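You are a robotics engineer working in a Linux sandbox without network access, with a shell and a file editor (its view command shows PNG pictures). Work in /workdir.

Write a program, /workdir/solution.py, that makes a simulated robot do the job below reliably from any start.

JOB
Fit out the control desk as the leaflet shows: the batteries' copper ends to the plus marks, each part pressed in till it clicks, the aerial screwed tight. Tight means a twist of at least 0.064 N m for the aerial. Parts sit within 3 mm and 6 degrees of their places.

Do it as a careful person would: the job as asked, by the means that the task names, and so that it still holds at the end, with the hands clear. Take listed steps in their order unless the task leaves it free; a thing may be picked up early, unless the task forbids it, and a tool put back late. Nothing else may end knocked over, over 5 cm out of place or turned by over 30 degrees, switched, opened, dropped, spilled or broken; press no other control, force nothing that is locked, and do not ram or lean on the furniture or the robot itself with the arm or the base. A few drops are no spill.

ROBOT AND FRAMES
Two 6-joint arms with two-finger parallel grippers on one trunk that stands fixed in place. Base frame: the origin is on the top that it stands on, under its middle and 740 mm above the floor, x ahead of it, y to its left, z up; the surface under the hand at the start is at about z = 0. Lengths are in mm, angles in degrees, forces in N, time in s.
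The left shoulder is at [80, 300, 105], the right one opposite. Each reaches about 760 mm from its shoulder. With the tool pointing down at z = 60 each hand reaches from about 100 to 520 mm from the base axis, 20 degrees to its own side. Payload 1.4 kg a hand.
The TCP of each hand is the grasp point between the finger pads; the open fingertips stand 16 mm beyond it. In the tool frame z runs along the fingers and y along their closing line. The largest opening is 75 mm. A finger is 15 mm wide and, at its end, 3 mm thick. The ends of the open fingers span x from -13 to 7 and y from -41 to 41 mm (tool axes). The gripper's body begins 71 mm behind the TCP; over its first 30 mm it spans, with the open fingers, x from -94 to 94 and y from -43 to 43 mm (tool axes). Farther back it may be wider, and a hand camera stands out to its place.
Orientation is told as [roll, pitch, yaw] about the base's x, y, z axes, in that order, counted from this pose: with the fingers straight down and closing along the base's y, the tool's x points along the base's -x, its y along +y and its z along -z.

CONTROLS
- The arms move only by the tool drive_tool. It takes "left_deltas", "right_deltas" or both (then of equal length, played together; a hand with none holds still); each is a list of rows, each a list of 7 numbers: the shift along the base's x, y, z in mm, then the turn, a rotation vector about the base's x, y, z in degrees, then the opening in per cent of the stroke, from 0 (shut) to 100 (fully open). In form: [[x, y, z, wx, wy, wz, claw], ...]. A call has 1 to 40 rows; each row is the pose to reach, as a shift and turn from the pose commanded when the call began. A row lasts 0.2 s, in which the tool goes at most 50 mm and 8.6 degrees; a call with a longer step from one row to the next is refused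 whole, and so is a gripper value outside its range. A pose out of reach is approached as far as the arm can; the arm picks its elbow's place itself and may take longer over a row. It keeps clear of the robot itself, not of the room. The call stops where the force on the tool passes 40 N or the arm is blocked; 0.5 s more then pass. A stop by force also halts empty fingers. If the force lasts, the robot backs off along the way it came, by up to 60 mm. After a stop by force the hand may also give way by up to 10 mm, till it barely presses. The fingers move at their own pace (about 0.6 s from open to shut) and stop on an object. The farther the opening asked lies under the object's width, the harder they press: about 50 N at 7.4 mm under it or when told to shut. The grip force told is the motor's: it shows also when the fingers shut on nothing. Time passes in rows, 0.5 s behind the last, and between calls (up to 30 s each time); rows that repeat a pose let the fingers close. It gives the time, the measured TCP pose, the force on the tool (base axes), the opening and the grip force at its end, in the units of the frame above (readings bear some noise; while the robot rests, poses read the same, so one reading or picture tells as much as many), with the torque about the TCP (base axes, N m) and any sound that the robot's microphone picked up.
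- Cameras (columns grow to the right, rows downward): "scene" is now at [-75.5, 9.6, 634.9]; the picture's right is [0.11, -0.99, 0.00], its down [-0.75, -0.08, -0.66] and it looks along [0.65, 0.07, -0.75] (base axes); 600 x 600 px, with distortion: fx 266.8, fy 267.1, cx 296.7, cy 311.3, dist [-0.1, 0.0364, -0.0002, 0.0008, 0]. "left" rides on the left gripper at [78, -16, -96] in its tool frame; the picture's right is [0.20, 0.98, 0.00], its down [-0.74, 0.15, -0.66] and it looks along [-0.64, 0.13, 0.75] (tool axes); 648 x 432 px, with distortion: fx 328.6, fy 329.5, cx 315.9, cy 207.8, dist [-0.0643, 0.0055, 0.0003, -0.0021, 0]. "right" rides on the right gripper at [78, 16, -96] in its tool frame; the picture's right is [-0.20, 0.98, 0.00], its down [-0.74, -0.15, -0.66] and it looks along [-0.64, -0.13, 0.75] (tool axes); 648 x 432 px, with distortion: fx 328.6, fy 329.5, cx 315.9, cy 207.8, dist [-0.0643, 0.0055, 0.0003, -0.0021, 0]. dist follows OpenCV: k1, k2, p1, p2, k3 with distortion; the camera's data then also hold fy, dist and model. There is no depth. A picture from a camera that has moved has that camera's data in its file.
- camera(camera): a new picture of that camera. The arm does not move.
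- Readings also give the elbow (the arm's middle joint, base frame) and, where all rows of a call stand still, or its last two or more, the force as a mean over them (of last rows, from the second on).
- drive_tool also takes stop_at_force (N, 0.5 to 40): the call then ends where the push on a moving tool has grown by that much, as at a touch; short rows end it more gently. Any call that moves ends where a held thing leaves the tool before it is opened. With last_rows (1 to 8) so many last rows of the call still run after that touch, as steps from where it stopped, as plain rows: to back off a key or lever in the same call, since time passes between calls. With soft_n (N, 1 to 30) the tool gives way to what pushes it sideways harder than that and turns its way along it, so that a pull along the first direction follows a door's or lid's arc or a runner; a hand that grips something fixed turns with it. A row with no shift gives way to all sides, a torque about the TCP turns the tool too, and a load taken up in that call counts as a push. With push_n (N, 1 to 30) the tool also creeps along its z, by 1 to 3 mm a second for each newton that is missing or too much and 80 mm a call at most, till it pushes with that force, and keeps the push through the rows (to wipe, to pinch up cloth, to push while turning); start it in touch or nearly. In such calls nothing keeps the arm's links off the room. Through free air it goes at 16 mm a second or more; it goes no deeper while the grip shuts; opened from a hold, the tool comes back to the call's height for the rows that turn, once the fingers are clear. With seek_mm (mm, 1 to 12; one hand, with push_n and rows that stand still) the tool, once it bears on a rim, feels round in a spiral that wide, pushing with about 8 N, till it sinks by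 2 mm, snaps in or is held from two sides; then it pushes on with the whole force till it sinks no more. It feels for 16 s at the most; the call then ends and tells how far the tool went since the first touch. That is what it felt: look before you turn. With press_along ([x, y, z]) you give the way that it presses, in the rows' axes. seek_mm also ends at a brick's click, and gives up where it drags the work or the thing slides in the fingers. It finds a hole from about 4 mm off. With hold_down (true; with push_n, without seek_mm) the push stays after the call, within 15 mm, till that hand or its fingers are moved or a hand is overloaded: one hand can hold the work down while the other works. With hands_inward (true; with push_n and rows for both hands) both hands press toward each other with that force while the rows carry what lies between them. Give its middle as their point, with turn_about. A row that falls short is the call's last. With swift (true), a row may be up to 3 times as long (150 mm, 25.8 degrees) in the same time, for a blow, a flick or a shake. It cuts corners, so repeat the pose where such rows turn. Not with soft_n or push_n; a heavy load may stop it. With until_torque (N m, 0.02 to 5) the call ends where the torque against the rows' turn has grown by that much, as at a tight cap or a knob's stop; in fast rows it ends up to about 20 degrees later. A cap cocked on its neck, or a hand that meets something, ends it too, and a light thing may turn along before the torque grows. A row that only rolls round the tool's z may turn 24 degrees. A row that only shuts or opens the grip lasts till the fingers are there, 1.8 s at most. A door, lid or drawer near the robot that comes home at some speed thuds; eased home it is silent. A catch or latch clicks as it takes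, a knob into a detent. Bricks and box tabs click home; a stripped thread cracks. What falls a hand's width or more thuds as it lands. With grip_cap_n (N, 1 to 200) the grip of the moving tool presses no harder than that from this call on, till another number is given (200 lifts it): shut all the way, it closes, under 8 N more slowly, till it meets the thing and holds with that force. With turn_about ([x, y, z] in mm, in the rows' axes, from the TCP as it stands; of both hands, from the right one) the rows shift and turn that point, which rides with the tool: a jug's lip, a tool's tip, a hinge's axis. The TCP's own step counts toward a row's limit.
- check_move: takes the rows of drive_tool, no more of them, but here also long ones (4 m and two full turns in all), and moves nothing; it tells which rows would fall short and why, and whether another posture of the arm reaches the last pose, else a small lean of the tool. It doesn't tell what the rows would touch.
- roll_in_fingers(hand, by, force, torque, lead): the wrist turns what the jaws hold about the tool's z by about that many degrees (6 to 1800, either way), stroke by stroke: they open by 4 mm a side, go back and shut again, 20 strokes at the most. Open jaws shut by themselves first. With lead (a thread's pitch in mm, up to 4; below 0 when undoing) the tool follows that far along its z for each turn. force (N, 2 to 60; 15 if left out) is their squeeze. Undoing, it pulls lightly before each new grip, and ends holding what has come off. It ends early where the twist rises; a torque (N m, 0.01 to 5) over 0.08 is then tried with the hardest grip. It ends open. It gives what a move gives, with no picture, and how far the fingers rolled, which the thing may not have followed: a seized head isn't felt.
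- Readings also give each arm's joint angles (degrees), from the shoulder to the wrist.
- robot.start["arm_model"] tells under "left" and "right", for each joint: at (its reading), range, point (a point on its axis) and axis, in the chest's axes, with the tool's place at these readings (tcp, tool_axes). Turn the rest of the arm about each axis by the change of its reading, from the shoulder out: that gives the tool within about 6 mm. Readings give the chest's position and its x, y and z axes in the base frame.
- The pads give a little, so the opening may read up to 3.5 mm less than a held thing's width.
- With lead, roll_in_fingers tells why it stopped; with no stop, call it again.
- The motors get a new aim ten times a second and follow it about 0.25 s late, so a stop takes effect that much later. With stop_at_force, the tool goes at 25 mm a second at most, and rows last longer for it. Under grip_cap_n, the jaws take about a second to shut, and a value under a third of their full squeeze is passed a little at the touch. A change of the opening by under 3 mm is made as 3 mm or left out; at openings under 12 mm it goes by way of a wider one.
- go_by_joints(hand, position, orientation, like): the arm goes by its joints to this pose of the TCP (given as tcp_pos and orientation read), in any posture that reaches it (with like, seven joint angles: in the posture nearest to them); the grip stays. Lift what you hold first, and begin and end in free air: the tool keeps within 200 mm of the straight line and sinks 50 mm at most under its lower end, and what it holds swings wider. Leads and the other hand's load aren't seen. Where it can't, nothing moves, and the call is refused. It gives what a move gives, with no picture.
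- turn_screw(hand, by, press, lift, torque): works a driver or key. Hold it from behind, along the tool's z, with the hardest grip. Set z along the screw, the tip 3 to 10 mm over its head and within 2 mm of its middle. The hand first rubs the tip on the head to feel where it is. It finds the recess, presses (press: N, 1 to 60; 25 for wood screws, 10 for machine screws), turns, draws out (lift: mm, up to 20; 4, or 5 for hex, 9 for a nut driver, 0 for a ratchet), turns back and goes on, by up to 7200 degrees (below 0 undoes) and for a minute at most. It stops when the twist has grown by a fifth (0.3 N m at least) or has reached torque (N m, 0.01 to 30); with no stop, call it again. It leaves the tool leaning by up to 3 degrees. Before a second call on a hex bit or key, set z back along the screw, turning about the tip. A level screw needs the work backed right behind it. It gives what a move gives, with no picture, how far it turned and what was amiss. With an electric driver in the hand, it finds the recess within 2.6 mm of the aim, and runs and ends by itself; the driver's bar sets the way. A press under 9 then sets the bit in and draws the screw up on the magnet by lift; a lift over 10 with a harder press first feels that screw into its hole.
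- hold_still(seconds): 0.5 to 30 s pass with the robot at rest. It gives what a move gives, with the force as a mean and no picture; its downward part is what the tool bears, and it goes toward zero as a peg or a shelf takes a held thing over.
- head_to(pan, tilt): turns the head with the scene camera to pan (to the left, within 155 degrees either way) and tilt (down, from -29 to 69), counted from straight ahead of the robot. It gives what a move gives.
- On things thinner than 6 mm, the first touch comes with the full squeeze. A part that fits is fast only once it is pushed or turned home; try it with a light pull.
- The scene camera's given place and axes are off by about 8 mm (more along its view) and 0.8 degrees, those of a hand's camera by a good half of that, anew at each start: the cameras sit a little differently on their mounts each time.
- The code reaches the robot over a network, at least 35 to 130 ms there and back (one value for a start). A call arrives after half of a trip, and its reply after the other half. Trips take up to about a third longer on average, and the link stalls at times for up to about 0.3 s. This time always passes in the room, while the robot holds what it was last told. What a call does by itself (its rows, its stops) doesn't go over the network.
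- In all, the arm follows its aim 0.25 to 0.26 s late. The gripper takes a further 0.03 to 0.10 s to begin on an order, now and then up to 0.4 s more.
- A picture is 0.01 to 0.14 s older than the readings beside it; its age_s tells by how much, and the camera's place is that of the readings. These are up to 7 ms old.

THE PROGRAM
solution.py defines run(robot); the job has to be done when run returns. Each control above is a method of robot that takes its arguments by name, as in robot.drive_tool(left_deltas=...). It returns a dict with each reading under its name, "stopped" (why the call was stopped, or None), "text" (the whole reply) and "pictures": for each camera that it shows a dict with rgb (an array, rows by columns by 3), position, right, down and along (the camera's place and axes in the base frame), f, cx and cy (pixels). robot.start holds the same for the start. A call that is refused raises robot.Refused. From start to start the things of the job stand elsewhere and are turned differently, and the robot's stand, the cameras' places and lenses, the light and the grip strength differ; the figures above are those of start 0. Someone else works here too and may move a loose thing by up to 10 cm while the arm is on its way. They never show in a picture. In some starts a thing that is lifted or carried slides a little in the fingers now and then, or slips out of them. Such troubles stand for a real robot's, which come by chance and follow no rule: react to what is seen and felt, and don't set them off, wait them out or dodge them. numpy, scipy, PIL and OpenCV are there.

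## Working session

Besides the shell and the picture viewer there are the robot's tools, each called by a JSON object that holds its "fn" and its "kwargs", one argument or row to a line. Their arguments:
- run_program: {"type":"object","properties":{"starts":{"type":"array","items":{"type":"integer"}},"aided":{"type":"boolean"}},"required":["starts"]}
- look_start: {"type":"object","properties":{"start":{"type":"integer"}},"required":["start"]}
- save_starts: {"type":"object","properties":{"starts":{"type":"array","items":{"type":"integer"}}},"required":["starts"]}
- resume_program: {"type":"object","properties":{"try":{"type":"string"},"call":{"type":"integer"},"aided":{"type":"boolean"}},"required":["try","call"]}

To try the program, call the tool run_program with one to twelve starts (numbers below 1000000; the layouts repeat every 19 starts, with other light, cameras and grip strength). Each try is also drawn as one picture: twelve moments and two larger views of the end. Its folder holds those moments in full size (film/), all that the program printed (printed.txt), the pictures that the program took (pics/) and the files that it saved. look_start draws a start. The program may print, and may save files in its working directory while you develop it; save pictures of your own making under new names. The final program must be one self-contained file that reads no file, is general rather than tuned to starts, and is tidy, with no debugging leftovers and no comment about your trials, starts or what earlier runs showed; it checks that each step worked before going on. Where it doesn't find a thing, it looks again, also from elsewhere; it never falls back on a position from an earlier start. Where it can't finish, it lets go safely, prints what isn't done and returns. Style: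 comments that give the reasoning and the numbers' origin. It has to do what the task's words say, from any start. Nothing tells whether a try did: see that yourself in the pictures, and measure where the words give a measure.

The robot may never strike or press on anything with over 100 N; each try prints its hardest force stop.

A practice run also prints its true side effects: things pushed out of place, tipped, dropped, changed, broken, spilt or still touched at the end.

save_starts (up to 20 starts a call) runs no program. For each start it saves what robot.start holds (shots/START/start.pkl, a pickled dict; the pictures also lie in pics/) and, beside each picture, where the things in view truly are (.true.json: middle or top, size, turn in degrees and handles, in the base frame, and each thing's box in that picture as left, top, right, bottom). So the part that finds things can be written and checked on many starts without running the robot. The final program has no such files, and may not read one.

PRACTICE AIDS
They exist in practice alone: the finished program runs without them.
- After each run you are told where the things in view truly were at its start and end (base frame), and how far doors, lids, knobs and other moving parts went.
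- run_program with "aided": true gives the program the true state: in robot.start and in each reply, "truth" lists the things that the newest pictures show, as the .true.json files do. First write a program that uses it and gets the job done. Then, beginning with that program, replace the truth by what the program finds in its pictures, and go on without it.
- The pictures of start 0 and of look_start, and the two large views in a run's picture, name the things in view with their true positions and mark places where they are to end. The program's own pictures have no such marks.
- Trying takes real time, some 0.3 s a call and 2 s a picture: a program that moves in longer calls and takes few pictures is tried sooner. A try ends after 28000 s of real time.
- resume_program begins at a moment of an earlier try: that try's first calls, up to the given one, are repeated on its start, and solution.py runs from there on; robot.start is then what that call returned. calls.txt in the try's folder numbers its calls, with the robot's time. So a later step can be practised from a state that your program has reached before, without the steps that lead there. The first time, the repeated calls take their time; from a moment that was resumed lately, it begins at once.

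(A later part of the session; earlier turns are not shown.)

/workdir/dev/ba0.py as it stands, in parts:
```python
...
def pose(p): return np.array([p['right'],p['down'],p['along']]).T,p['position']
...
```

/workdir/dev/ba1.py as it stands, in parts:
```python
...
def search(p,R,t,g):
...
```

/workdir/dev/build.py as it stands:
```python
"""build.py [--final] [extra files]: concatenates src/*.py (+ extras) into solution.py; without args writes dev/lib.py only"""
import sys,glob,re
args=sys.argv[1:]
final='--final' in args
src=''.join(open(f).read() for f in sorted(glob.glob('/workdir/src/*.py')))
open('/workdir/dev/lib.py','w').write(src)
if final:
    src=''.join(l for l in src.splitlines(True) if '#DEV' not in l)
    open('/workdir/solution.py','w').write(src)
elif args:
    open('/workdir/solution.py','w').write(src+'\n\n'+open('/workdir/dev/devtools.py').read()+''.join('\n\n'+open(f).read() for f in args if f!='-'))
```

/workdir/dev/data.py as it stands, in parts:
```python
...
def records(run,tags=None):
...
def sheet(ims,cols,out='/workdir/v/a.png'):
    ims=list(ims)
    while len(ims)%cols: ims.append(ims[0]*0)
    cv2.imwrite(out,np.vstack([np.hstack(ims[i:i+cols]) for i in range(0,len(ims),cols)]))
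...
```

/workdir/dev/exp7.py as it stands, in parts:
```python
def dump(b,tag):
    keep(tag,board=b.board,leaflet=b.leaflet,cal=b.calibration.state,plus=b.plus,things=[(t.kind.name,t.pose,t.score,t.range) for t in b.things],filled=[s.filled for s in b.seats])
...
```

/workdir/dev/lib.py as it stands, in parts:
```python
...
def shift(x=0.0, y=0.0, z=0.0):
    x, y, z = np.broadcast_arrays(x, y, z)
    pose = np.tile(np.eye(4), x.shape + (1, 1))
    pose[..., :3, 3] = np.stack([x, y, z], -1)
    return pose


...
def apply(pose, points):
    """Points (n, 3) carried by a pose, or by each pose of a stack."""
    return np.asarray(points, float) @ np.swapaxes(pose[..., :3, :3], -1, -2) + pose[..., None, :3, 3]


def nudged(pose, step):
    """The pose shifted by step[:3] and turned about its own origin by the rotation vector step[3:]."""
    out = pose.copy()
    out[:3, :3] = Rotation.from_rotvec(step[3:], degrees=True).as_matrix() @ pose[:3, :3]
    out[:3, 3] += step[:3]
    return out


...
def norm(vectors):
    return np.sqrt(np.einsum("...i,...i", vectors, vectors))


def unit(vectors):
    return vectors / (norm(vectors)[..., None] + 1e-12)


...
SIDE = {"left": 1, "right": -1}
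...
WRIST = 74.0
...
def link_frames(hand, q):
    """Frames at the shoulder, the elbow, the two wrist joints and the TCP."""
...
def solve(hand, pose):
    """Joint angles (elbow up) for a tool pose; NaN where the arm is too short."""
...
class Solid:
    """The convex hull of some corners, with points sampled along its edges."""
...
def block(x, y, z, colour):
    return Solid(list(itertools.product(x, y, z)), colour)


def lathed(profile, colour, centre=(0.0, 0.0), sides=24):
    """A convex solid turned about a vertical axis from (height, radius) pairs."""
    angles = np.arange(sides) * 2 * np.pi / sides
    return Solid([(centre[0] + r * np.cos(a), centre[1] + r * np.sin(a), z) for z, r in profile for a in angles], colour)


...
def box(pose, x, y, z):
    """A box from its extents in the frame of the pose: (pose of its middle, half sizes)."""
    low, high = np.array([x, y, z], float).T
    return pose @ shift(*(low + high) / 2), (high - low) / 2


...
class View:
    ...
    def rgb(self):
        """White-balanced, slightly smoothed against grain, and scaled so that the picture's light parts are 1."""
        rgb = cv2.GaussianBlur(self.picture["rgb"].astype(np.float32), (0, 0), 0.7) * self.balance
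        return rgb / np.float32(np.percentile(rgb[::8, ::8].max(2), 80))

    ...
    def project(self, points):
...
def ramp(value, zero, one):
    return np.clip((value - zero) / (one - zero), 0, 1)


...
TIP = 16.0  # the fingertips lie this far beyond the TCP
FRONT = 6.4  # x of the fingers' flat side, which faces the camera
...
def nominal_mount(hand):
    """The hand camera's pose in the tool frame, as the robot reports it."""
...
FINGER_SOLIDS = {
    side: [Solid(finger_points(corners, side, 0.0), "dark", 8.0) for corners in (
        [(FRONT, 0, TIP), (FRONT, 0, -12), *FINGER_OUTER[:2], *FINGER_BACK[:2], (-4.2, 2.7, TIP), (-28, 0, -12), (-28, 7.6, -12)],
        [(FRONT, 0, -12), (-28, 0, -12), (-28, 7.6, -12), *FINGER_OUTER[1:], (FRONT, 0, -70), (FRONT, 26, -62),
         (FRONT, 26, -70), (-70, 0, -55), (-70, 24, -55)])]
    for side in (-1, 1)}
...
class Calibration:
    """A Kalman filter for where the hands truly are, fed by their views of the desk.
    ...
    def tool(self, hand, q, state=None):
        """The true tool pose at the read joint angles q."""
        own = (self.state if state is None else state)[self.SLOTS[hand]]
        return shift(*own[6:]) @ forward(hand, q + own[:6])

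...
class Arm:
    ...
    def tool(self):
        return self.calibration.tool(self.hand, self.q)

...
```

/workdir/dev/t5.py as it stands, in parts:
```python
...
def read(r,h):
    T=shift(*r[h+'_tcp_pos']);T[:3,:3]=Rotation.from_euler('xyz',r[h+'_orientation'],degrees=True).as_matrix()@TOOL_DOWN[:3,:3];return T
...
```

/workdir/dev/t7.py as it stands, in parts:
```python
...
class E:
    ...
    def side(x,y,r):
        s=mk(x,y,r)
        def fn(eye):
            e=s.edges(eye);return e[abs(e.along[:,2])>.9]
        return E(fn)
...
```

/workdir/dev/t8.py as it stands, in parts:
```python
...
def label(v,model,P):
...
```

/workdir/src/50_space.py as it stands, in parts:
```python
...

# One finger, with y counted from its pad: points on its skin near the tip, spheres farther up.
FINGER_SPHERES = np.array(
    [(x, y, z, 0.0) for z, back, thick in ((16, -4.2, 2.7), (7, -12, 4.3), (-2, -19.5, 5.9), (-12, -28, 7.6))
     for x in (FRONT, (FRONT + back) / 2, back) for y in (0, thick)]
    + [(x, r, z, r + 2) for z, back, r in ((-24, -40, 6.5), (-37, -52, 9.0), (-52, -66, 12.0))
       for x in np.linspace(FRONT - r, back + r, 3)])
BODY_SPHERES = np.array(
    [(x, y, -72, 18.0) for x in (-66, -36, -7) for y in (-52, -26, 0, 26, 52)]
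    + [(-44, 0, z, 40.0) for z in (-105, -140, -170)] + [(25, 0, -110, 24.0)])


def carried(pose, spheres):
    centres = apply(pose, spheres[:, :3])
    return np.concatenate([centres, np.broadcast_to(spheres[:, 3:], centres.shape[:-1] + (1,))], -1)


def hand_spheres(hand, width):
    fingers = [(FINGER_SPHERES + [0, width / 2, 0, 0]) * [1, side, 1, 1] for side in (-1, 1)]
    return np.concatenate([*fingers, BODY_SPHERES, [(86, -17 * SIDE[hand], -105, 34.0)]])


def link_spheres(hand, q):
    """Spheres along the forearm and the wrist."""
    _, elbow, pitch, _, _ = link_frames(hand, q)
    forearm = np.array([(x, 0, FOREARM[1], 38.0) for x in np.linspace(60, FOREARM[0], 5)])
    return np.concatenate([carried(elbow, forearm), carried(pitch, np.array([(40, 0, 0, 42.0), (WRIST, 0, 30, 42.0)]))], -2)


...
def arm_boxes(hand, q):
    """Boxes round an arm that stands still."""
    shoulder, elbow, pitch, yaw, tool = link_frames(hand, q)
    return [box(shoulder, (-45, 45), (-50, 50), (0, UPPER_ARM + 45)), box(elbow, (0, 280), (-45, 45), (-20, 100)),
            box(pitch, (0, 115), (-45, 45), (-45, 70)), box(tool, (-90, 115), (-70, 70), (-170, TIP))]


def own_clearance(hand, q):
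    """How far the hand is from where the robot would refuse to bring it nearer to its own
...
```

View /workdir/v/a.png

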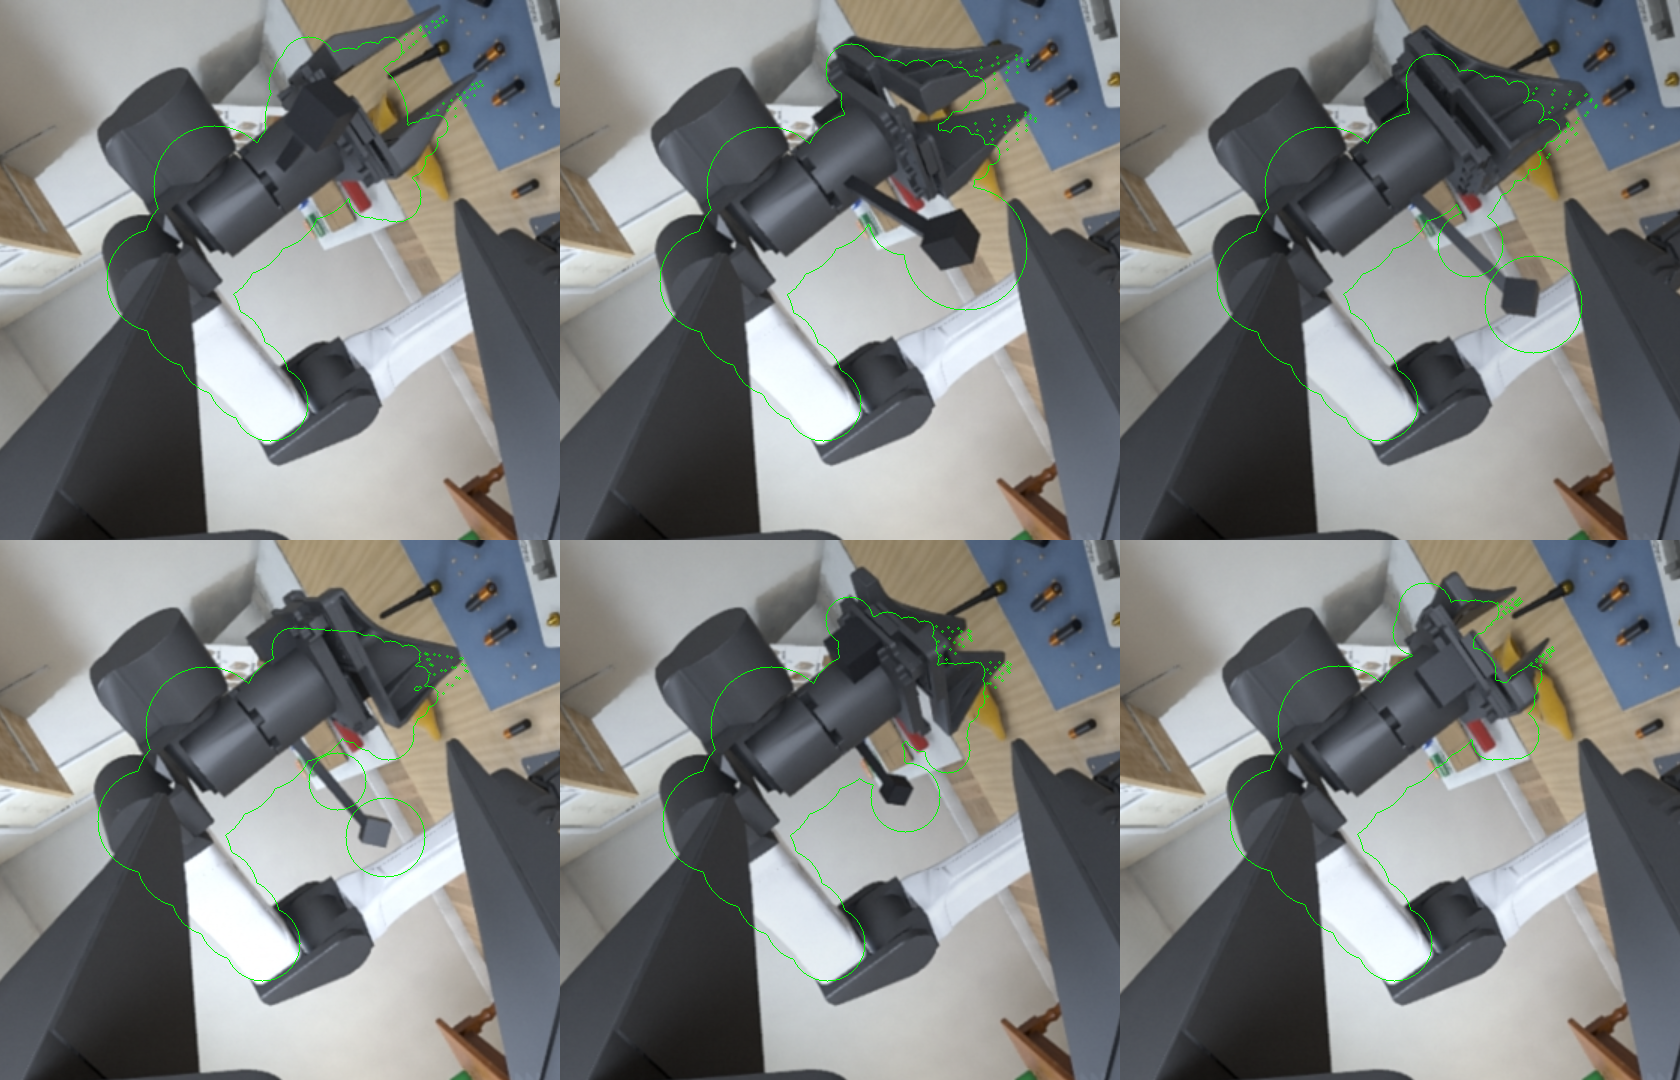

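View /workdir/v/b.png

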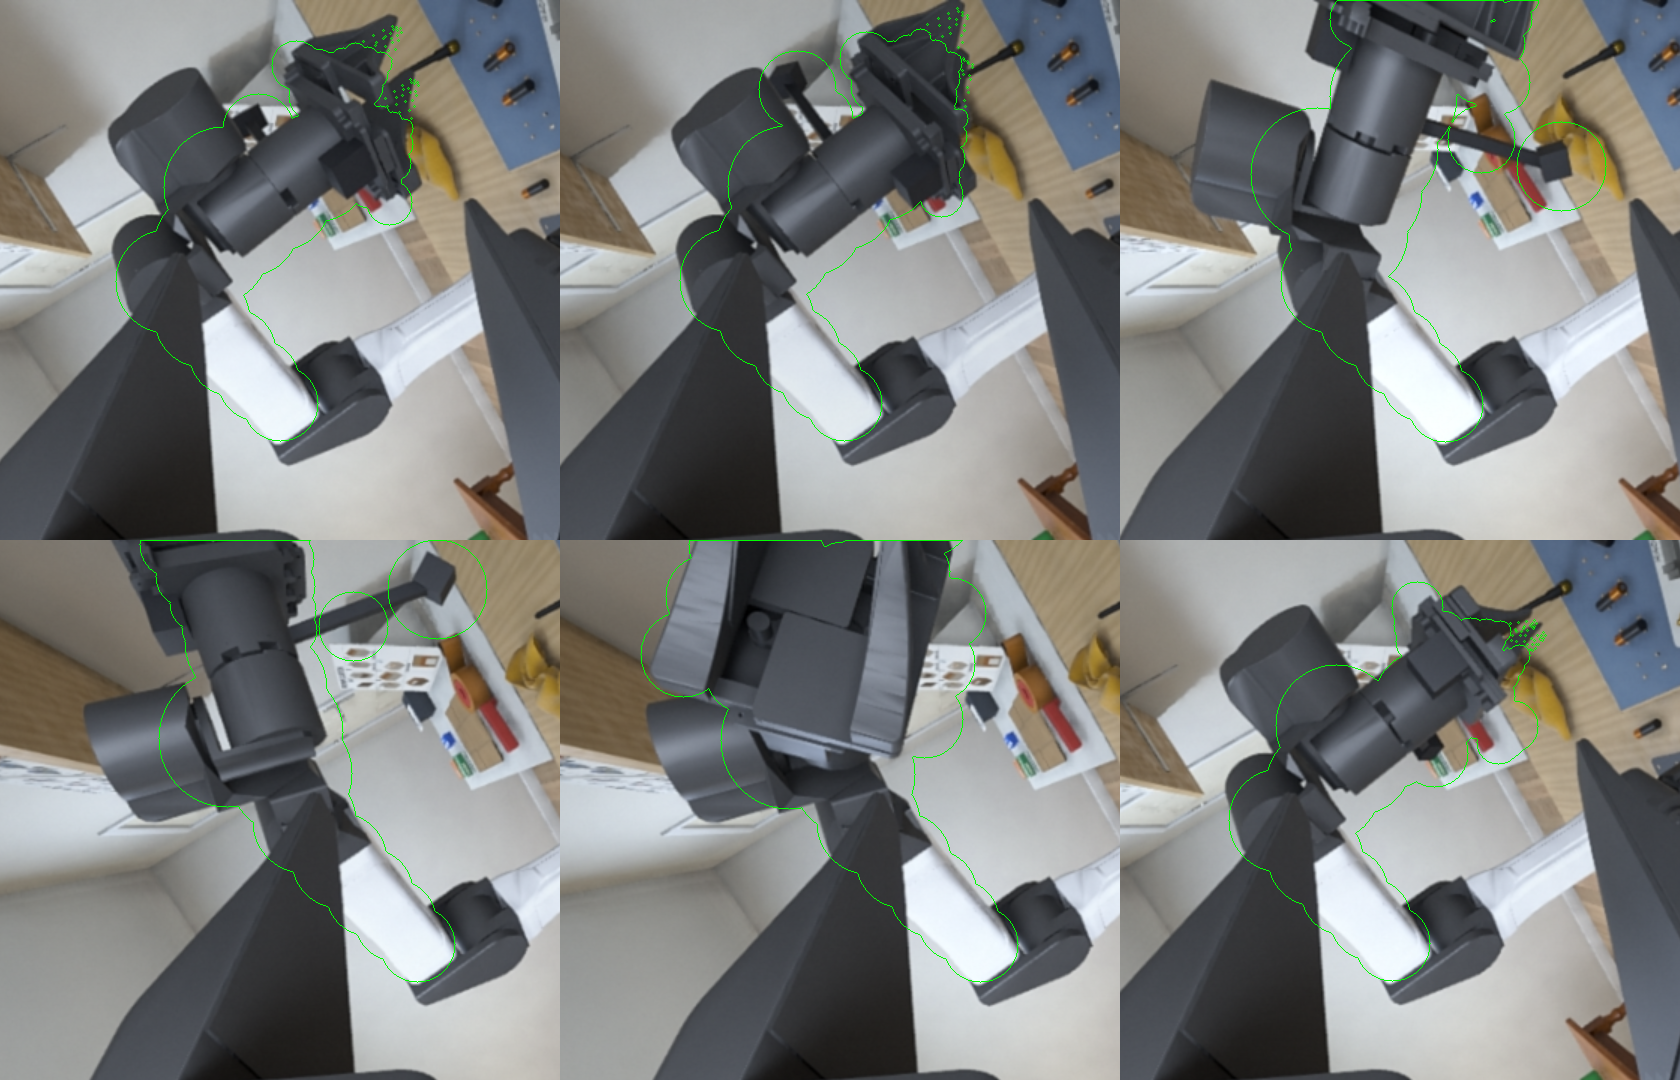

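```bash
cd /workdir/dev && cat > t22.py <<'E'
from data import *
from scipy.optimize import minimize
R=[k for t,k in records('014_start2',['hand'])]
cal=Calibration([0,0,0]);cal.state=R[0]['cal']
def moved(s,T): return Solid(apply(T,s.corners),'dark',8)
def fingers(w): return [moved(s,shift(y=side*w/2)) for side in (-1,1) for s in FINGER_SOLIDS[side][:1]]
CYL=lathed([(-190,28.5),(-85,28.5)],'dark',(-44,0))
def sil(v,solids,T,sc=1):
    m=np.zeros((v.size[1]*sc,v.size[0]*sc),np.uint8)
    for s in solids:
        cv2.fillConvexPoly(m,cv2.convexHull(((v.project(apply(T,s.corners))+.5)*sc*16-8).astype(np.int32)),1,8,4)
    return m
base=R[0]['view'].pose.copy()
use=[0,1,2,3,4,5,6,7,8,11,12]
D=[]
for k in R:
    v=k['view'];rgb=v.picture['rgb'].astype(np.float32);mx=rgb.max(2);sat=(mx-rgb.min(2))/(mx+1)
    D.append(cv2.GaussianBlur((ramp(mx,135,105)*ramp(sat,.35,.25)).astype(np.float32),(0,0),1.2));k['F']=fingers(k['width']);k['tool']=cal.tool('left',k['q'])
    k['pts']=np.concatenate([s.samples[:,0] for s in [Solid(x.corners,'dark',3) for x in k['F']]+[CYL]])
def cost(p):
    c=0
    for i in use:
        k=R[i];v=k['view'];v.pose=nudged(base,p*[1,1,1,.2,.2,.2]);px=v.project(apply(k['tool'],k['pts'])).astype(np.float32)
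        c+=((1-cv2.remap(D[i],px[None],None,cv2.INTER_LINEAR,borderValue=1)[0])**2).mean()
    return c+2e-5*(p@p)
best=min((minimize(cost,np.random.default_rng(s).normal(size=6)*4,method='Powell') for s in range(6)),key=lambda r:r.fun)
print(best.x,best.fun,cost(np.zeros(6)))
pickle.dump(nudged(base,best.x*[1,1,1,.2,.2,.2]),open('campose.pkl','wb'))
E
python3 t22.py
cat > t23.py <<'E'
from data import *
R=[k for t,k in records('014_start2',['hand'])]
cal=Calibration([0,0,0]);cal.state=R[0]['cal'];C=pickle.load(open('campose.pkl','rb'))
def moved(s,T): return Solid(apply(T,s.corners),'dark',8)
exec(open('handmodel.py').read())
ims=[];sc=3
for k in R:
    v=k['view'];v.pose=C;tool=cal.tool('left',k['q']);fr=[shift(*cal.state[6:9])@f for f in link_frames('left',k['q']+cal.state[:6])]
    im=cv2.resize((255*(v.picture['rgb'][...,::-1]/255.)**.6).astype(np.uint8),None,fx=sc,fy=sc,interpolation=cv2.INTER_CUBIC)
    for s,T,col in model(k['width'],tool,fr):
        cv2.polylines(im,[cv2.convexHull(((v.project(apply(T,s.corners))+.5)*sc).astype(np.int32))],True,col,1,cv2.LINE_AA)
    c=v.project(apply(tool,[(-40,0,-105)]))[0]*sc
    x0=int(np.clip(c[0]-400,0,im.shape[1]-800));y0=int(np.clip(c[1]-300,0,im.shape[0]-620))
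    ims.append(im[y0:y0+620,x0:x0+800])
sheet([ims[i] for i in map(int,sys.argv[1].split(','))],2)
E
cat > handmodel.py <<'E'
def model(w,tool,fr):
    G,Y,Rr,B=(0,255,0),(0,255,255),(0,0,255),(255,100,0)
    M=[(s,tool@shift(y=side*w/2),G) for side in (-1,1) for s in FINGER_SOLIDS[side]]
    M+=[(lathed([(-192,28.5),(-85,28.5)],'dark',(-44,0)),tool,Y),(block((-94,7),(-43,43),(-86,-62),'dark'),tool,Rr)]
    M+=[(lathed([(35,32),(100,32)],'dark',(WRIST,0)),fr[2],B)]
    return M
E
python3 t23.py 0,3,5,8
```

```text
[-10.8 -13.3   0.9   1.   -3.4   1.8] 0.6346446252131736 2.969665288925171
```

View /workdir/v/a.png

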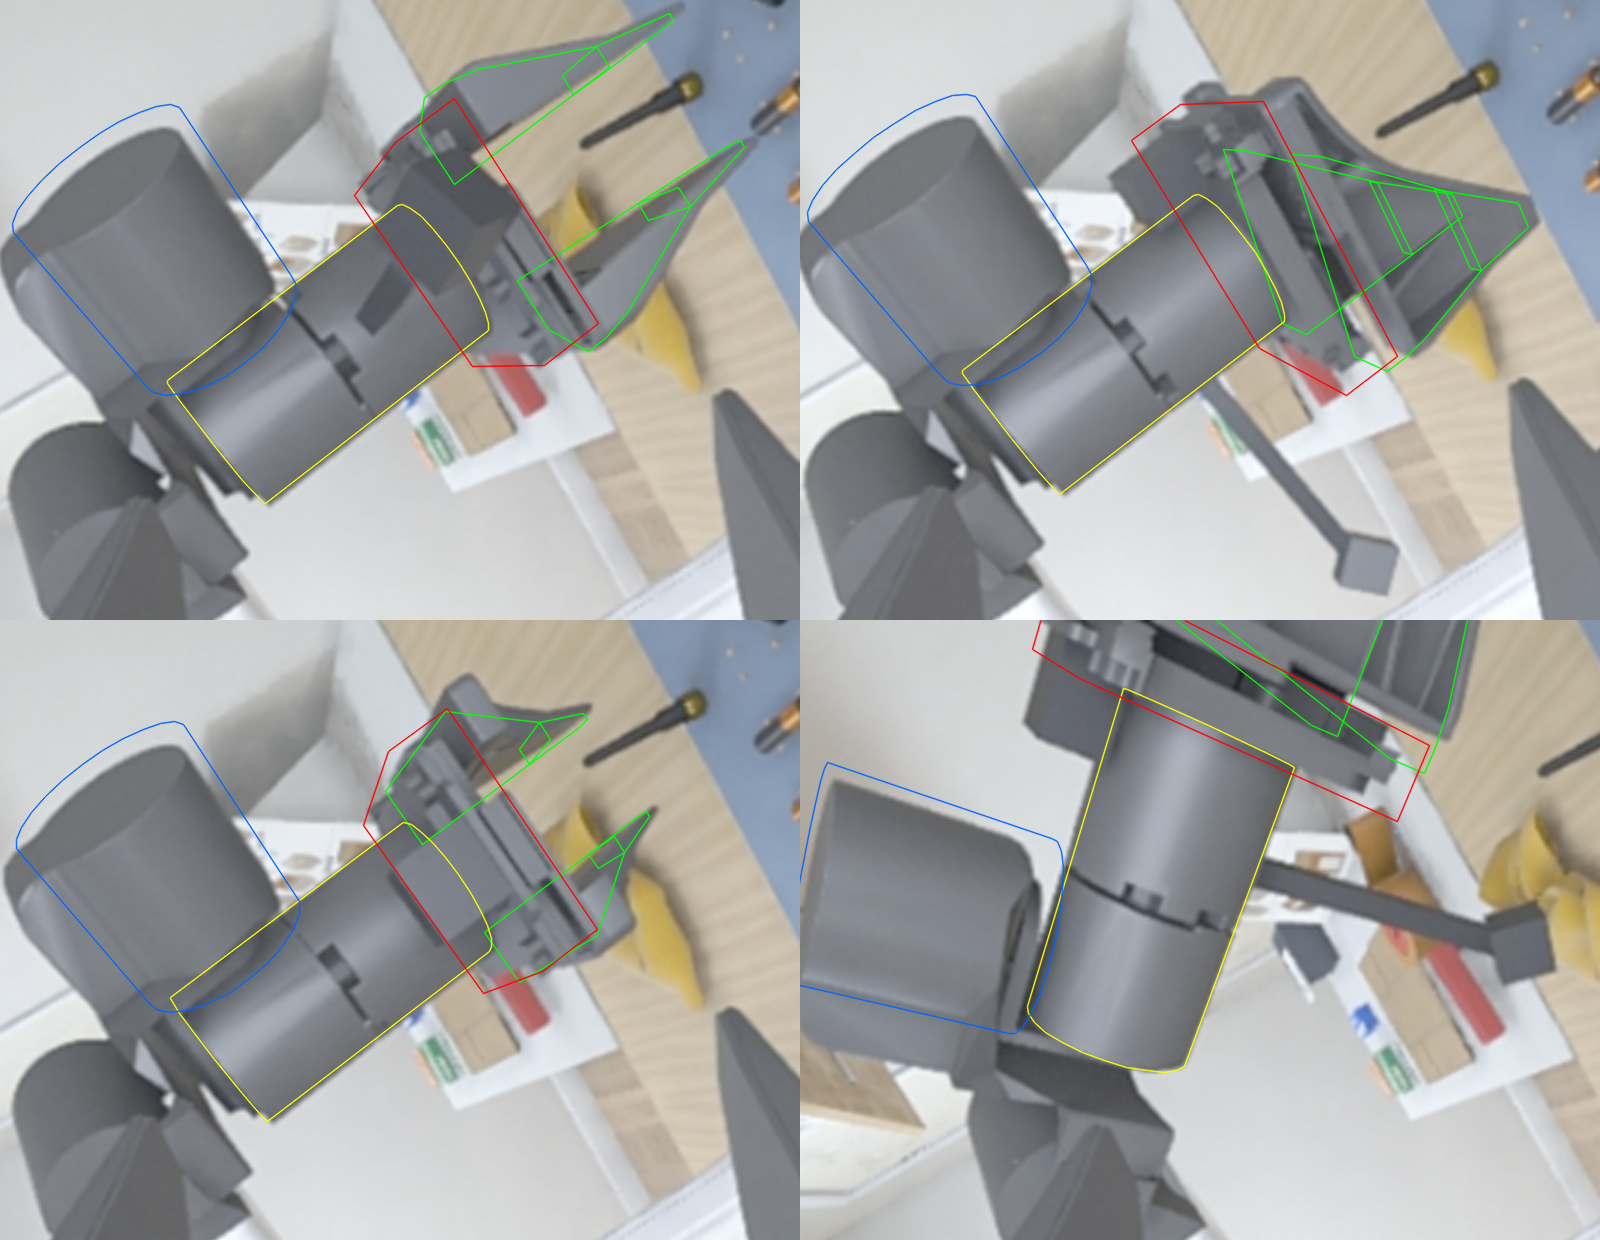

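```bash
cd /workdir/dev && cat > handmodel.py <<'E'
def model(w,tool,fr):
    G,Y,Rr,B=(0,255,0),(0,255,255),(0,0,255),(255,100,0)
    tool=tool@shift(z=3.5)
    L=((16,-4.2,0,2.7),(-2,-19.5,0,5.9),(-12,-28,0,7.6),(-24,-41,0,12.6),(-37,-62,0,18),(-46,-84,0,22),(-49,-95,0,24),(-57,-95,0,24))
    M=[(Solid([(x,side*(w/2+y),z) for z,b,y0,y1 in pair for x in (FRONT,b) for y in (y0,y1)],'dark',50),tool,G) for side in (-1,1) for pair in zip(L,L[1:])]
    M+=[(lathed([(-198,29),(-85,29)],'dark',(-44,0)),tool,Y),(block((-92,4),(-43,43),(-88,-62),'dark'),tool,Rr),(block((-94,-70),(-16,16),(-106,-86),'dark'),tool,Rr)]
    M+=[(lathed([(35,31),(97,31)],'dark',(WRIST,0)),fr[2]@shift(x=-4),B)]
    M+=[(block((-10,10),(-10,10),(-22,-2),'dark'),tool@nominal_mount('left'),Rr)]
    return M
E
python3 t23.py 2,3,5,7
```

```text
(no output)
```

View /workdir/v/a.png

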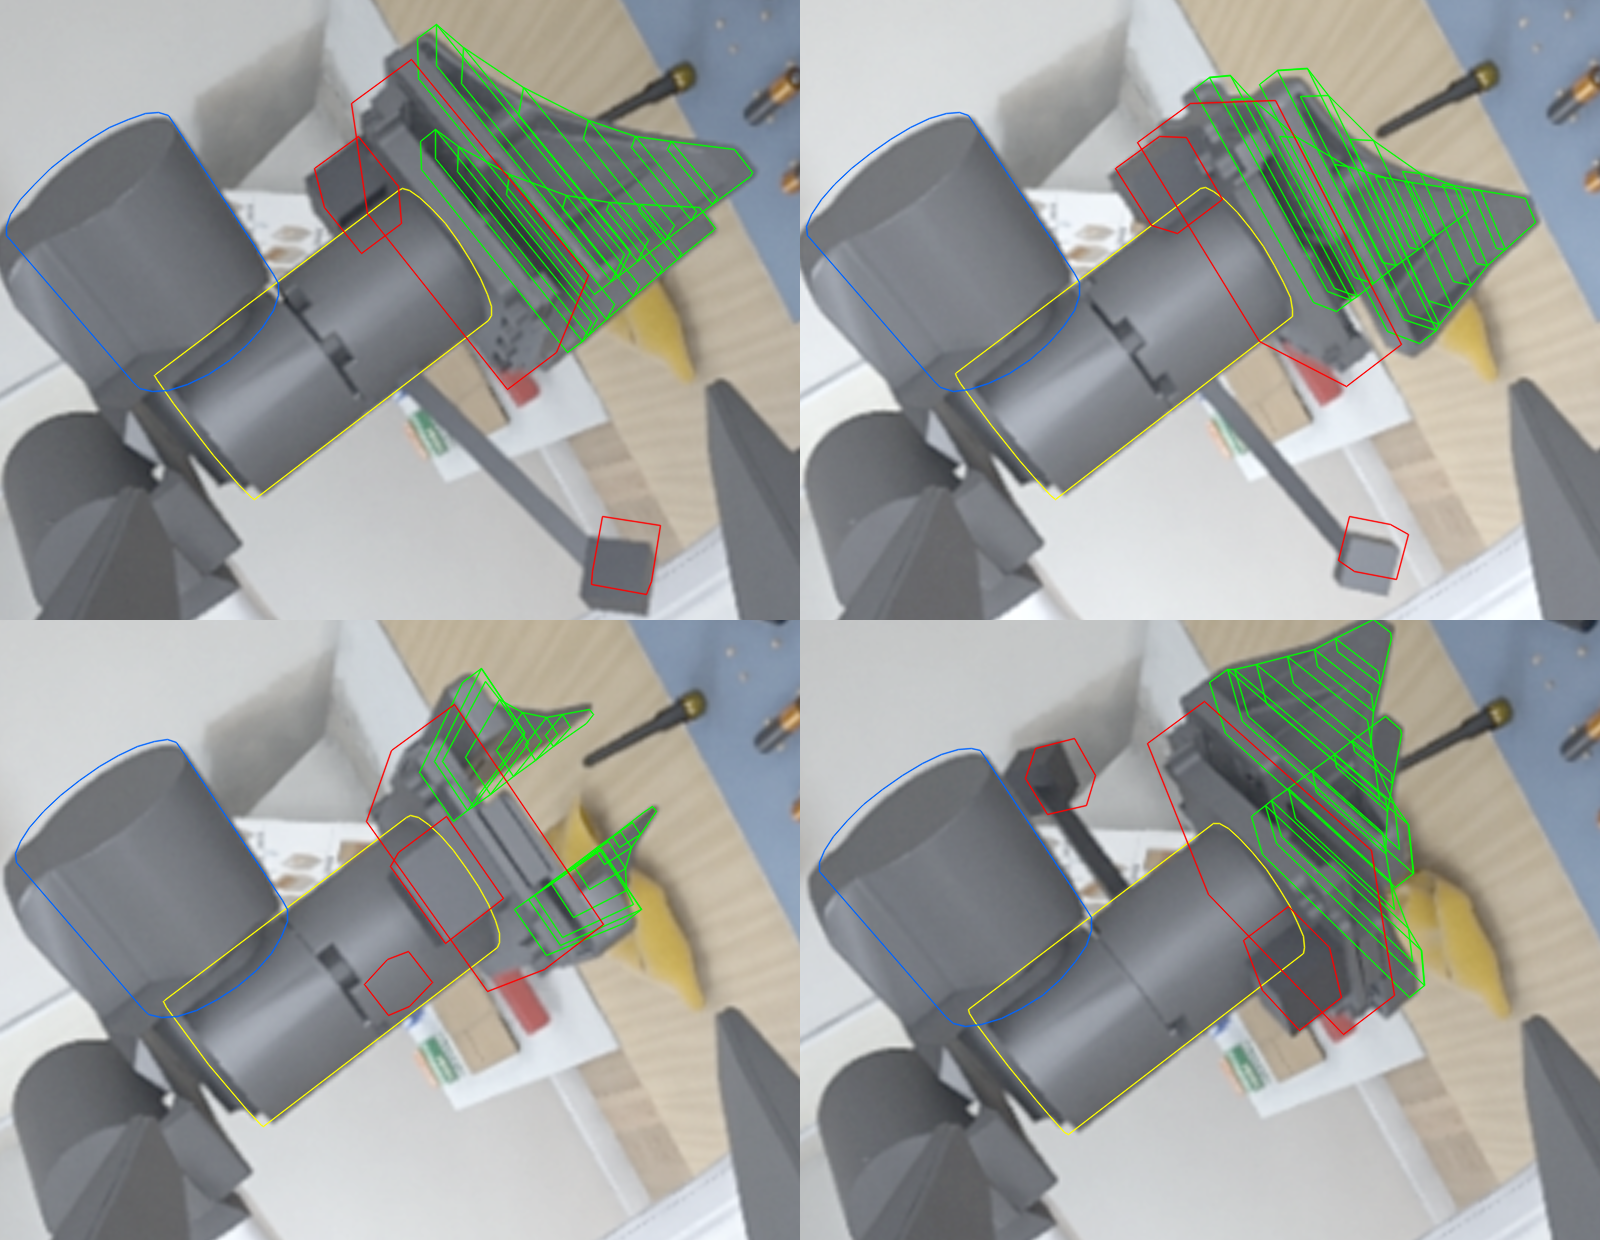

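```bash
cd /workdir/dev && cat > t24.py <<'E'
from data import *
import re,collections
R=[k for run in ('014_start4','014_start13') for t,k in records(run,['probe'])]
print(len(R));C=collections.Counter(re.sub(r'[\d.]+','N',k['text'])[:260] for k in R)
for t,n in C.most_common(14): print(n,repr(t))
for k in R[:4]: print(k['text'])
E
python3 t24.py; cat t17.py
```

```text
1400
945 'every row is in reach'
124 "left hand would fall short: row N (row N: the arm would meet the robot's body; short by N mm and N degrees; no clear posture reaches the last pose from here)"
50 "left hand would fall short: row N (row N: the arm would meet the robot's body; short by N mm and N degrees; no clear posture reaches the last pose from here; it does with the tool turned by [-N, N, N] degrees about the base axes)"
47 "left hand would fall short: row N (row N: the arm would meet the robot's body; short by N mm and N degrees; no clear posture reaches the last pose from here; it does with the tool turned by [-N, N, -N] degrees about the base axes)"
42 "left hand would fall short: row N (row N: the arm would meet the robot's body; short by N mm and N degrees; no clear posture reaches the last pose from here; it does with the tool turned by [N, N, N] degrees about the base axes)"
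34 "left hand would fall short: row N (row N: the arm would meet the robot's body; short by N mm and N degrees; no clear posture reaches the last pose from here; it does with the tool turned by [N, N, -N] degrees about the base axes)"
33 "left hand would fall short: row N, N (row N: the arm would meet the robot's body; short by N mm and N degrees; another posture of the arm reaches the last pose)"
33 "left hand would fall short: row N, N (row N: the arm would meet the robot's body; short by N mm and N degrees; no clear posture reaches the last pose from here)"
23 "left hand would fall short: row N (row N: the arm would meet the robot's body; short by N mm and N degrees; another posture of the arm reaches the last pose)"
11 "left hand would fall short: row N, N (row N: the arm would meet the robot's body; short by N mm and N degrees; no clear posture reaches the last pose from here; it does with the tool turned by [N, N, N] degrees about the base axes)"
10 "left hand would fall short: row N (row N: the arm would meet the robot's body; short by N mm and N degrees; no clear posture reaches the last pose from here; it does with the tool turned by [-N, -N, -N] degrees about the base axes)"
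9 "left hand would fall short: row N, N, N (row N: the arm would meet the robot's body; short by N mm and N degrees; another posture of the arm reaches the last pose)"
7 'left hand would fall short: row N, N (row N: joint N at its end (N is at the shoulder); short by N mm and N degrees; no clear posture reaches the last pose from here)'
6 "left hand would fall short: row N (row N: the arm would meet the robot's body; short by N mm and N degrees; no clear posture reaches the last pose from here; it does with the tool turned by [-N, -N, N] degrees about the base axes)"
every row is in reach
left hand would fall short: row 7 (row 7: the arm would meet the robot's body; short by 9.0 mm and 0.0 degrees; no clear posture reaches the last pose from here; it does with the tool turned by [8.0, 13.0, 0.0] degrees about the base axes)
left hand would fall short: row 6, 7 (row 6: the arm would meet the robot's body; short by 31.0 mm and 6.0 degrees; another posture of the arm reaches the last pose)
left hand would fall short: row 7 (row 7: the arm would meet the robot's body; short by 6.0 mm and 0.0 degrees; no clear posture reaches the last pose from here; it does with the tool turned by [-15.0, -1.0, 0.0] degrees about the base axes)
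from data import *
PR=[k for k in pickle.load(open('probe2.pkl','rb')) if 'joint' not in k['text']]
hit=np.array(['body' in k['text'] for k in PR]);T=np.array([k['T'] for k in PR]);Q=solve('left',T);W=np.array([k['width'] for k in PR])
sh=link_frames('left',Q)[0]
def seg(P,a,b):
    d=b-a;t=np.clip(np.sum((P-a)*d,-1)/np.sum(d*d,-1),0,1);return norm(P-a-t[...,None]*d)
def dist(p):
    pts=np.array([(p[0],0,p[1]),(p[2],-17,p[3]),(p[4],p[5],p[6]),(p[4],-p[5],p[6]),(0,0,0)]);r=np.array([p[7],p[8],p[9],p[9],p[10]])
    P=apply(T,pts);a=apply(sh,[(p[11],0,p[12])]);b=apply(sh,[(p[11],0,264)])
    d1=seg(P,a,b)-r;d2=seg(P,BASE['left']+[p[15],0,0],BASE['left']+[p[15],0,p[13]])-r-p[14]
    return np.concatenate([d1,d2],1)
loss=lambda p:np.logaddexp(0,np.where(hit,1,-1)*dist(p).min(1)/2).mean()
from scipy.optimize import minimize
best=None;rng=np.random.default_rng(0)
for i in range(6):
    p0=np.array([-44,-110,86,-105,-40,50,-72,75,65,55,40,0,0,80,10,0.])+rng.normal(size=16)*8
    r=minimize(lambda p:loss(p)+1e-5*np.sum((p-p0)**2),p0,method='Powell',options=dict(maxfev=6000));d=dist(r.x)
    print(round(r.fun,3),((d.min(1)<0)!=hit).sum(),r.x.round(0),np.bincount(d[hit].argmin(1),minlength=10))
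own=np.array([own_clearance('left',q,carried(t,hand_spheres('left',w))) for q,t,w in zip(Q,T,W)]);print(((own<-10)!=hit).sum(),len(hit))
```

```bash
cd /workdir && python3 - <<'E'
import re
s=open('src/50_space.py').read()
a=s.index("# One finger, with y counted");b=s.index("def carried")
s=s[:a]+'''# One finger, with y counted from its pad: points on its skin near the tip, spheres farther up.
# It is a broad blade, flat toward the camera and flaring to a heel on the other side.
FINGER_SPHERES = np.array(
    [(x, y, z, 0.0) for z, back, thick in ((16, -4.2, 2.7), (7, -12, 4.3), (-2, -19.5, 5.9), (-12, -28, 7.6))
     for x in (FRONT, (FRONT + back) / 2, back) for y in (0, thick)]
    + [(x, r, z, r + 2) for z, back, r in ((-24, -41, 6.5), (-38, -60, 9.0), (-54, -80, 13.0))
       for x in np.linspace(FRONT - r, back + r, 3)]
    + [(-88, y, -57, 8.0) for y in (6, 21)])
BODY_SPHERES = np.array(
    [(x, y, -75, 17.0) for x in (-79, -44, -9) for y in (-30, 0, 30)]
    + [(-44, 0, z, 33.0) for z in (-110, -145, -180)] + [(-82, 0, -98, 17.0), (20, 0, -128, 20.0)])


'''+s[b:]
s=s.replace("[(86, -17 * SIDE[hand], -105, 34.0)]","[(86, -17 * SIDE[hand], -105, 28.0), (50, -10 * SIDE[hand], -119, 18.0)]")
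s=s.replace("np.array([(40, 0, 0, 42.0), (WRIST, 0, 30, 42.0)])","np.array([(40, 0, 20, 36.0), (65, 0, 68, 46.0)])")
s=s.replace("box(pitch, (0, 115), (-45, 45), (-45, 70))","box(pitch, (0, 115), (-45, 45), (-45, 100))")
s=s.replace("box(tool, (-90, 115), (-70, 70), (-170, TIP))","box(tool, (-95, 110), (-65, 65), (-170, TIP))")
open('src/50_space.py','w').write(s)
E
python3 dev/build.py; cd dev; cat > t24.py <<'E'
from data import *
import re,collections
R=[k for run in ('014_start4','014_start13') for t,k in records(run,['probe'])]
X=[]  # T,width,label(0 free,1 hit,2 boundary)
for k in R:
    t=k['text']
    if t.startswith('every'): X.append((k['T'],k['width'],0));continue
    m=re.search(r"row 7 \(row 7: the arm would meet the robot's body; short by ([\d.]+) mm and ([\d.]+)",t)
    if m:
        d=float(m[1]);X.append((k['T'],k['width'],1))
        if float(m[2])<1.5 and d<100: X.append((shift(*unit(k['A'][:3,3]-k['T'][:3,3])*d)@k['T'],k['width'],2))
for k in pickle.load(open('probe2.pkl','rb')):
    if 'joint' not in k['text']: X.append((k['T'],k['width'],int('body' in k['text'])))
T=np.array([x[0] for x in X]);W=np.array([x[1] for x in X]);Y=np.array([x[2] for x in X]);Q=solve('left',T)
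pickle.dump((T,W,Y,Q),open('probe3.pkl','wb'))
own=own_clearance('left',Q);print(np.bincount(Y))
for y in range(3): print(y,np.percentile(own[Y==y],[0,1,5,25,50,75,95,99,100]))
S=np.array([carried(t,hand_spheres('left',w)) for t,w in zip(T,W)])
pole=(norm(S[...,:2])-S[...,3]).min(1)
for i in np.flatnonzero((Y>0)&(own>15))[:40]: print(Y[i],own[i].round(),Q[i],T[i,:3,3],'pole',pole[i].round())
print('free pole',np.sort(pole[Y==0])[:10])
E
python3 t24.py
```

```text
[1307  566  327]
0 [-14.5  -3.7   2.   15.3  27.5  40.7 149.5 195.7 217.3]
1 [-57.6 -45.7 -33.  -14.4  -3.6  16.1 164.8 197.8 222.2]
2 [-12.4  -8.3  -2.7   6.6  28.4 118.  181.4 206.7 222.2]
1 109.0 [-92.4  14.3 108.5  52.5  -2.    1.5] [42.9  1.1 35.4] pole -2.0
2 109.0 [-87.   14.7 108.   52.8  -2.4   6.9] [73.8 -0.7 35.4] pole 29.0
1 18.0 [-98.1 -34.2 151.5  53.8   5.7  51.2] [ 92.2 168.3  26.6] pole 101.0
2 28.0 [-96.4 -31.1 150.3  51.8   5.4  52.9] [ 94.8 157.6  26.6] pole 92.0
1 19.0 [-93.7  18.7 131.8  75.6  21.5  24.1] [131.6 205.8  46.1] pole 46.0
2 48.0 [-87.   24.2 122.8  77.1  26.2  29.2] [159.5 169.2  46.1] pole 42.0
2 29.0 [-71.1 -26.1 139.6  63.8  -5.1 -28.1] [ 67.  170.   60.2] pole 131.0
1 112.0 [ -83.5   -1.9  115.7   77.8   -4.4 -110.6] [32.2 68.3 90. ] pole -4.0
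2 115.0 [ -77.9   -0.3  114.1   78.2   -3.3 -105.2] [57.  65.3 90. ] pole -19.0
1 35.0 [-54.7   5.8 135.   72.1 -22.1 -30.4] [ 48.  173.   51.9] pole 134.0
2 40.0 [-55.6   6.5 134.2  72.  -22.6 -31.2] [ 47.5 168.   51.9] pole 129.0
1 133.0 [-103.3   12.2   92.6   66.6   -7.3   38.1] [-10.2 -22.3 113.2] pole -0.0
2 143.0 [-95.9  13.   91.7  67.8  -8.3  45.5] [ 32.8 -31.6 113.2] pole 3.0
1 177.0 [-82.   22.3 108.6  59.6 -23.6 -69.2] [-2.7 -2.6 30.5] pole -0.0
2 180.0 [-72.2  28.7  99.3  66.5 -21.5 -58.8] [ 60.9 -15.8  30.5] pole 12.0
1 145.0 [-77.9   6.7 117.1  60.7   1.  -77.4] [75.4 38.1 41. ] pole -11.0
2 147.0 [-72.9   7.7 116.   60.7   1.4 -72.5] [100.4  39.6  41. ] pole -7.0
1 97.0 [-100.2    8.9  103.3   64.4   -0.7   21.1] [23.2 18.  86.5] pole -23.0
2 103.0 [-93.5   9.  103.1  64.5  -1.1  27.8] [59.8 13.3 86.5] pole -3.0
2 49.0 [-74.7 -39.8 159.5  26.3  41.6 -41.1] [195.1 142.1  39.8] pole 153.0
2 46.0 [-80.  -29.2 154.5   9.6  -7.5   8.2] [90.7 36.4 42.8] pole 51.0
1 158.0 [-61.5  35.3 111.7  55.3 -54.5 -57.7] [ 56.2 -22.   27. ] pole 39.0
2 156.0 [-60.1  36.4 109.8  57.8 -54.  -55.6] [ 65.2 -22.1  27. ] pole 48.0
1 132.0 [-100.8   19.5   93.5   70.5    6.6  -27.9] [ 1.9  2.1 74.6] pole -7.0
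2 121.0 [-91.6  20.2  92.5  69.7   7.1 -18.7] [57.9 -8.8 74.6] pole 17.0
1 66.0 [-93.8  -3.  117.   63.9   4.6  24.8] [76.9 74.9 84.2] pole 7.0
2 67.0 [-92.7  -3.1 117.1  63.8   4.6  25.9] [81.9 75.3 84.2] pole 9.0
1 177.0 [-103.2   -4.5  116.4   45.3   31.1  -50.2] [ 44.  -18.1 105.7] pole -12.0
2 173.0 [-101.3   -5.1  117.1   44.2   30.4  -48.2] [ 53.  -18.6 105.7] pole -8.0
1 119.0 [ -83.3   -4.7  121.6   67.8   27.7 -113.1] [129.2  64.5  70.2] pole -5.0
2 118.0 [ -81.9   -5.1  121.9   67.1   27.8 -111.5] [135.   66.2  70.2] pole 1.0
1 102.0 [-98.3  13.6 112.6  69.7  18.1  44.9] [107.7  66.3  60.2] pole -19.0
2 109.0 [-93.4  11.5 115.   67.8  19.3  49.9] [133.2  71.5  60.2] pole 6.0
2 42.0 [-44.   20.  143.1  58.7 -43.5 -31.8] [ 35.  141.5  27.8] pole 127.0
1 84.0 [-97.3  10.9 107.5  74.5  -3.6 -18.7] [ 7.8 85.  76.8] pole -10.0
2 74.0 [-88.1  13.  105.   75.3  -1.5  -9.8] [55.4 73.4 76.8] pole 18.0
1 21.0 [-84.2 -20.7 137.4  69.8  11.4 -30.1] [ 82.  194.4  59.8] pole 116.0
2 25.0 [-84.  -19.5 136.7  69.3  11.4 -29.9] [ 83.  189.5  59.8] pole 113.0
1 204.0 [-92.7  16.  105.5  53.6  -1.1 -77.9] [ -2.3 -41.6  42.3] pole 0.0
2 207.0 [-84.1  18.3 102.4  54.5  -1.8 -69.3] [ 49.9 -51.1  42.3] pole 20.0
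free pole [-26.1 -17.4  -7.3  -5.6  -4.9  -1.1  -0.2   0.6   1.8   2.5]
```

```bash
cd /workdir && grep -h "robot's body" runs/013*/dev.txt | cut -c1-260 | head -20
```

```text
  #31 drive l 5r [-136.1   13.1  -99.8   -2.4   24.5   12.9   29.3] t 89.5 [ 71.8 145.8  75.5] [   5.     1.  -167.4] [ 1.9 -1.1  2. ] 22.3 !! left hand out of reach, approached as far as the arm can: row 5 (row 5: the arm would meet the robot's body; short by
  #357 drive l 2r [ 5.6 -0.4 -6.6  0.2  0.2  0.  52.3] t 479.4 [224.7 201.6  51.3] [ -3.3 -43.4   0.2] [-0.5 -0.6  0.8] 40.1 !! left hand out of reach, approached as far as the arm can: row 2 (row 2: the arm would meet the robot's body; short by 8.0 mm and 0.0
  #332 drive r 4r [-30.9 -19.7 -12.3  -4.    6.6  -0.1   0. ] t 451.0 [ 319.1 -132.7   77. ] [ -3.8 -35.5  35.9] [-0.5 -0.3  2.1] 16.5 !! right hand out of reach, approached as far as the arm can: row 2 (row 2: the arm would meet the robot's body; short by 3.0
  #278 drive l 2r [ -4.1  -6.1  -5.    6.9  -3.5 -13.1  68.3] t 389.2 [178.3 169.3  64.9] [  12.6   38.7 -152.3] [0.4 0.1 0.6] 52.4 !! left hand out of reach, approached as far as the arm can: row 1 (row 1: the arm would meet the robot's body; short by 4.0 mm 
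  #279 drive l 3r [  3.2  -5.8   0.4   6.6   5.9 -16.4  68.3] t 390.3 [178.6 169.5  64.3] [  12.2   38.8 -153. ] [-0.1 -2.4 -0.6] 52.4 !! left hand out of reach, approached as far as the arm can: row 1 (row 1: the arm would meet the robot's body; short by 2.0 
```

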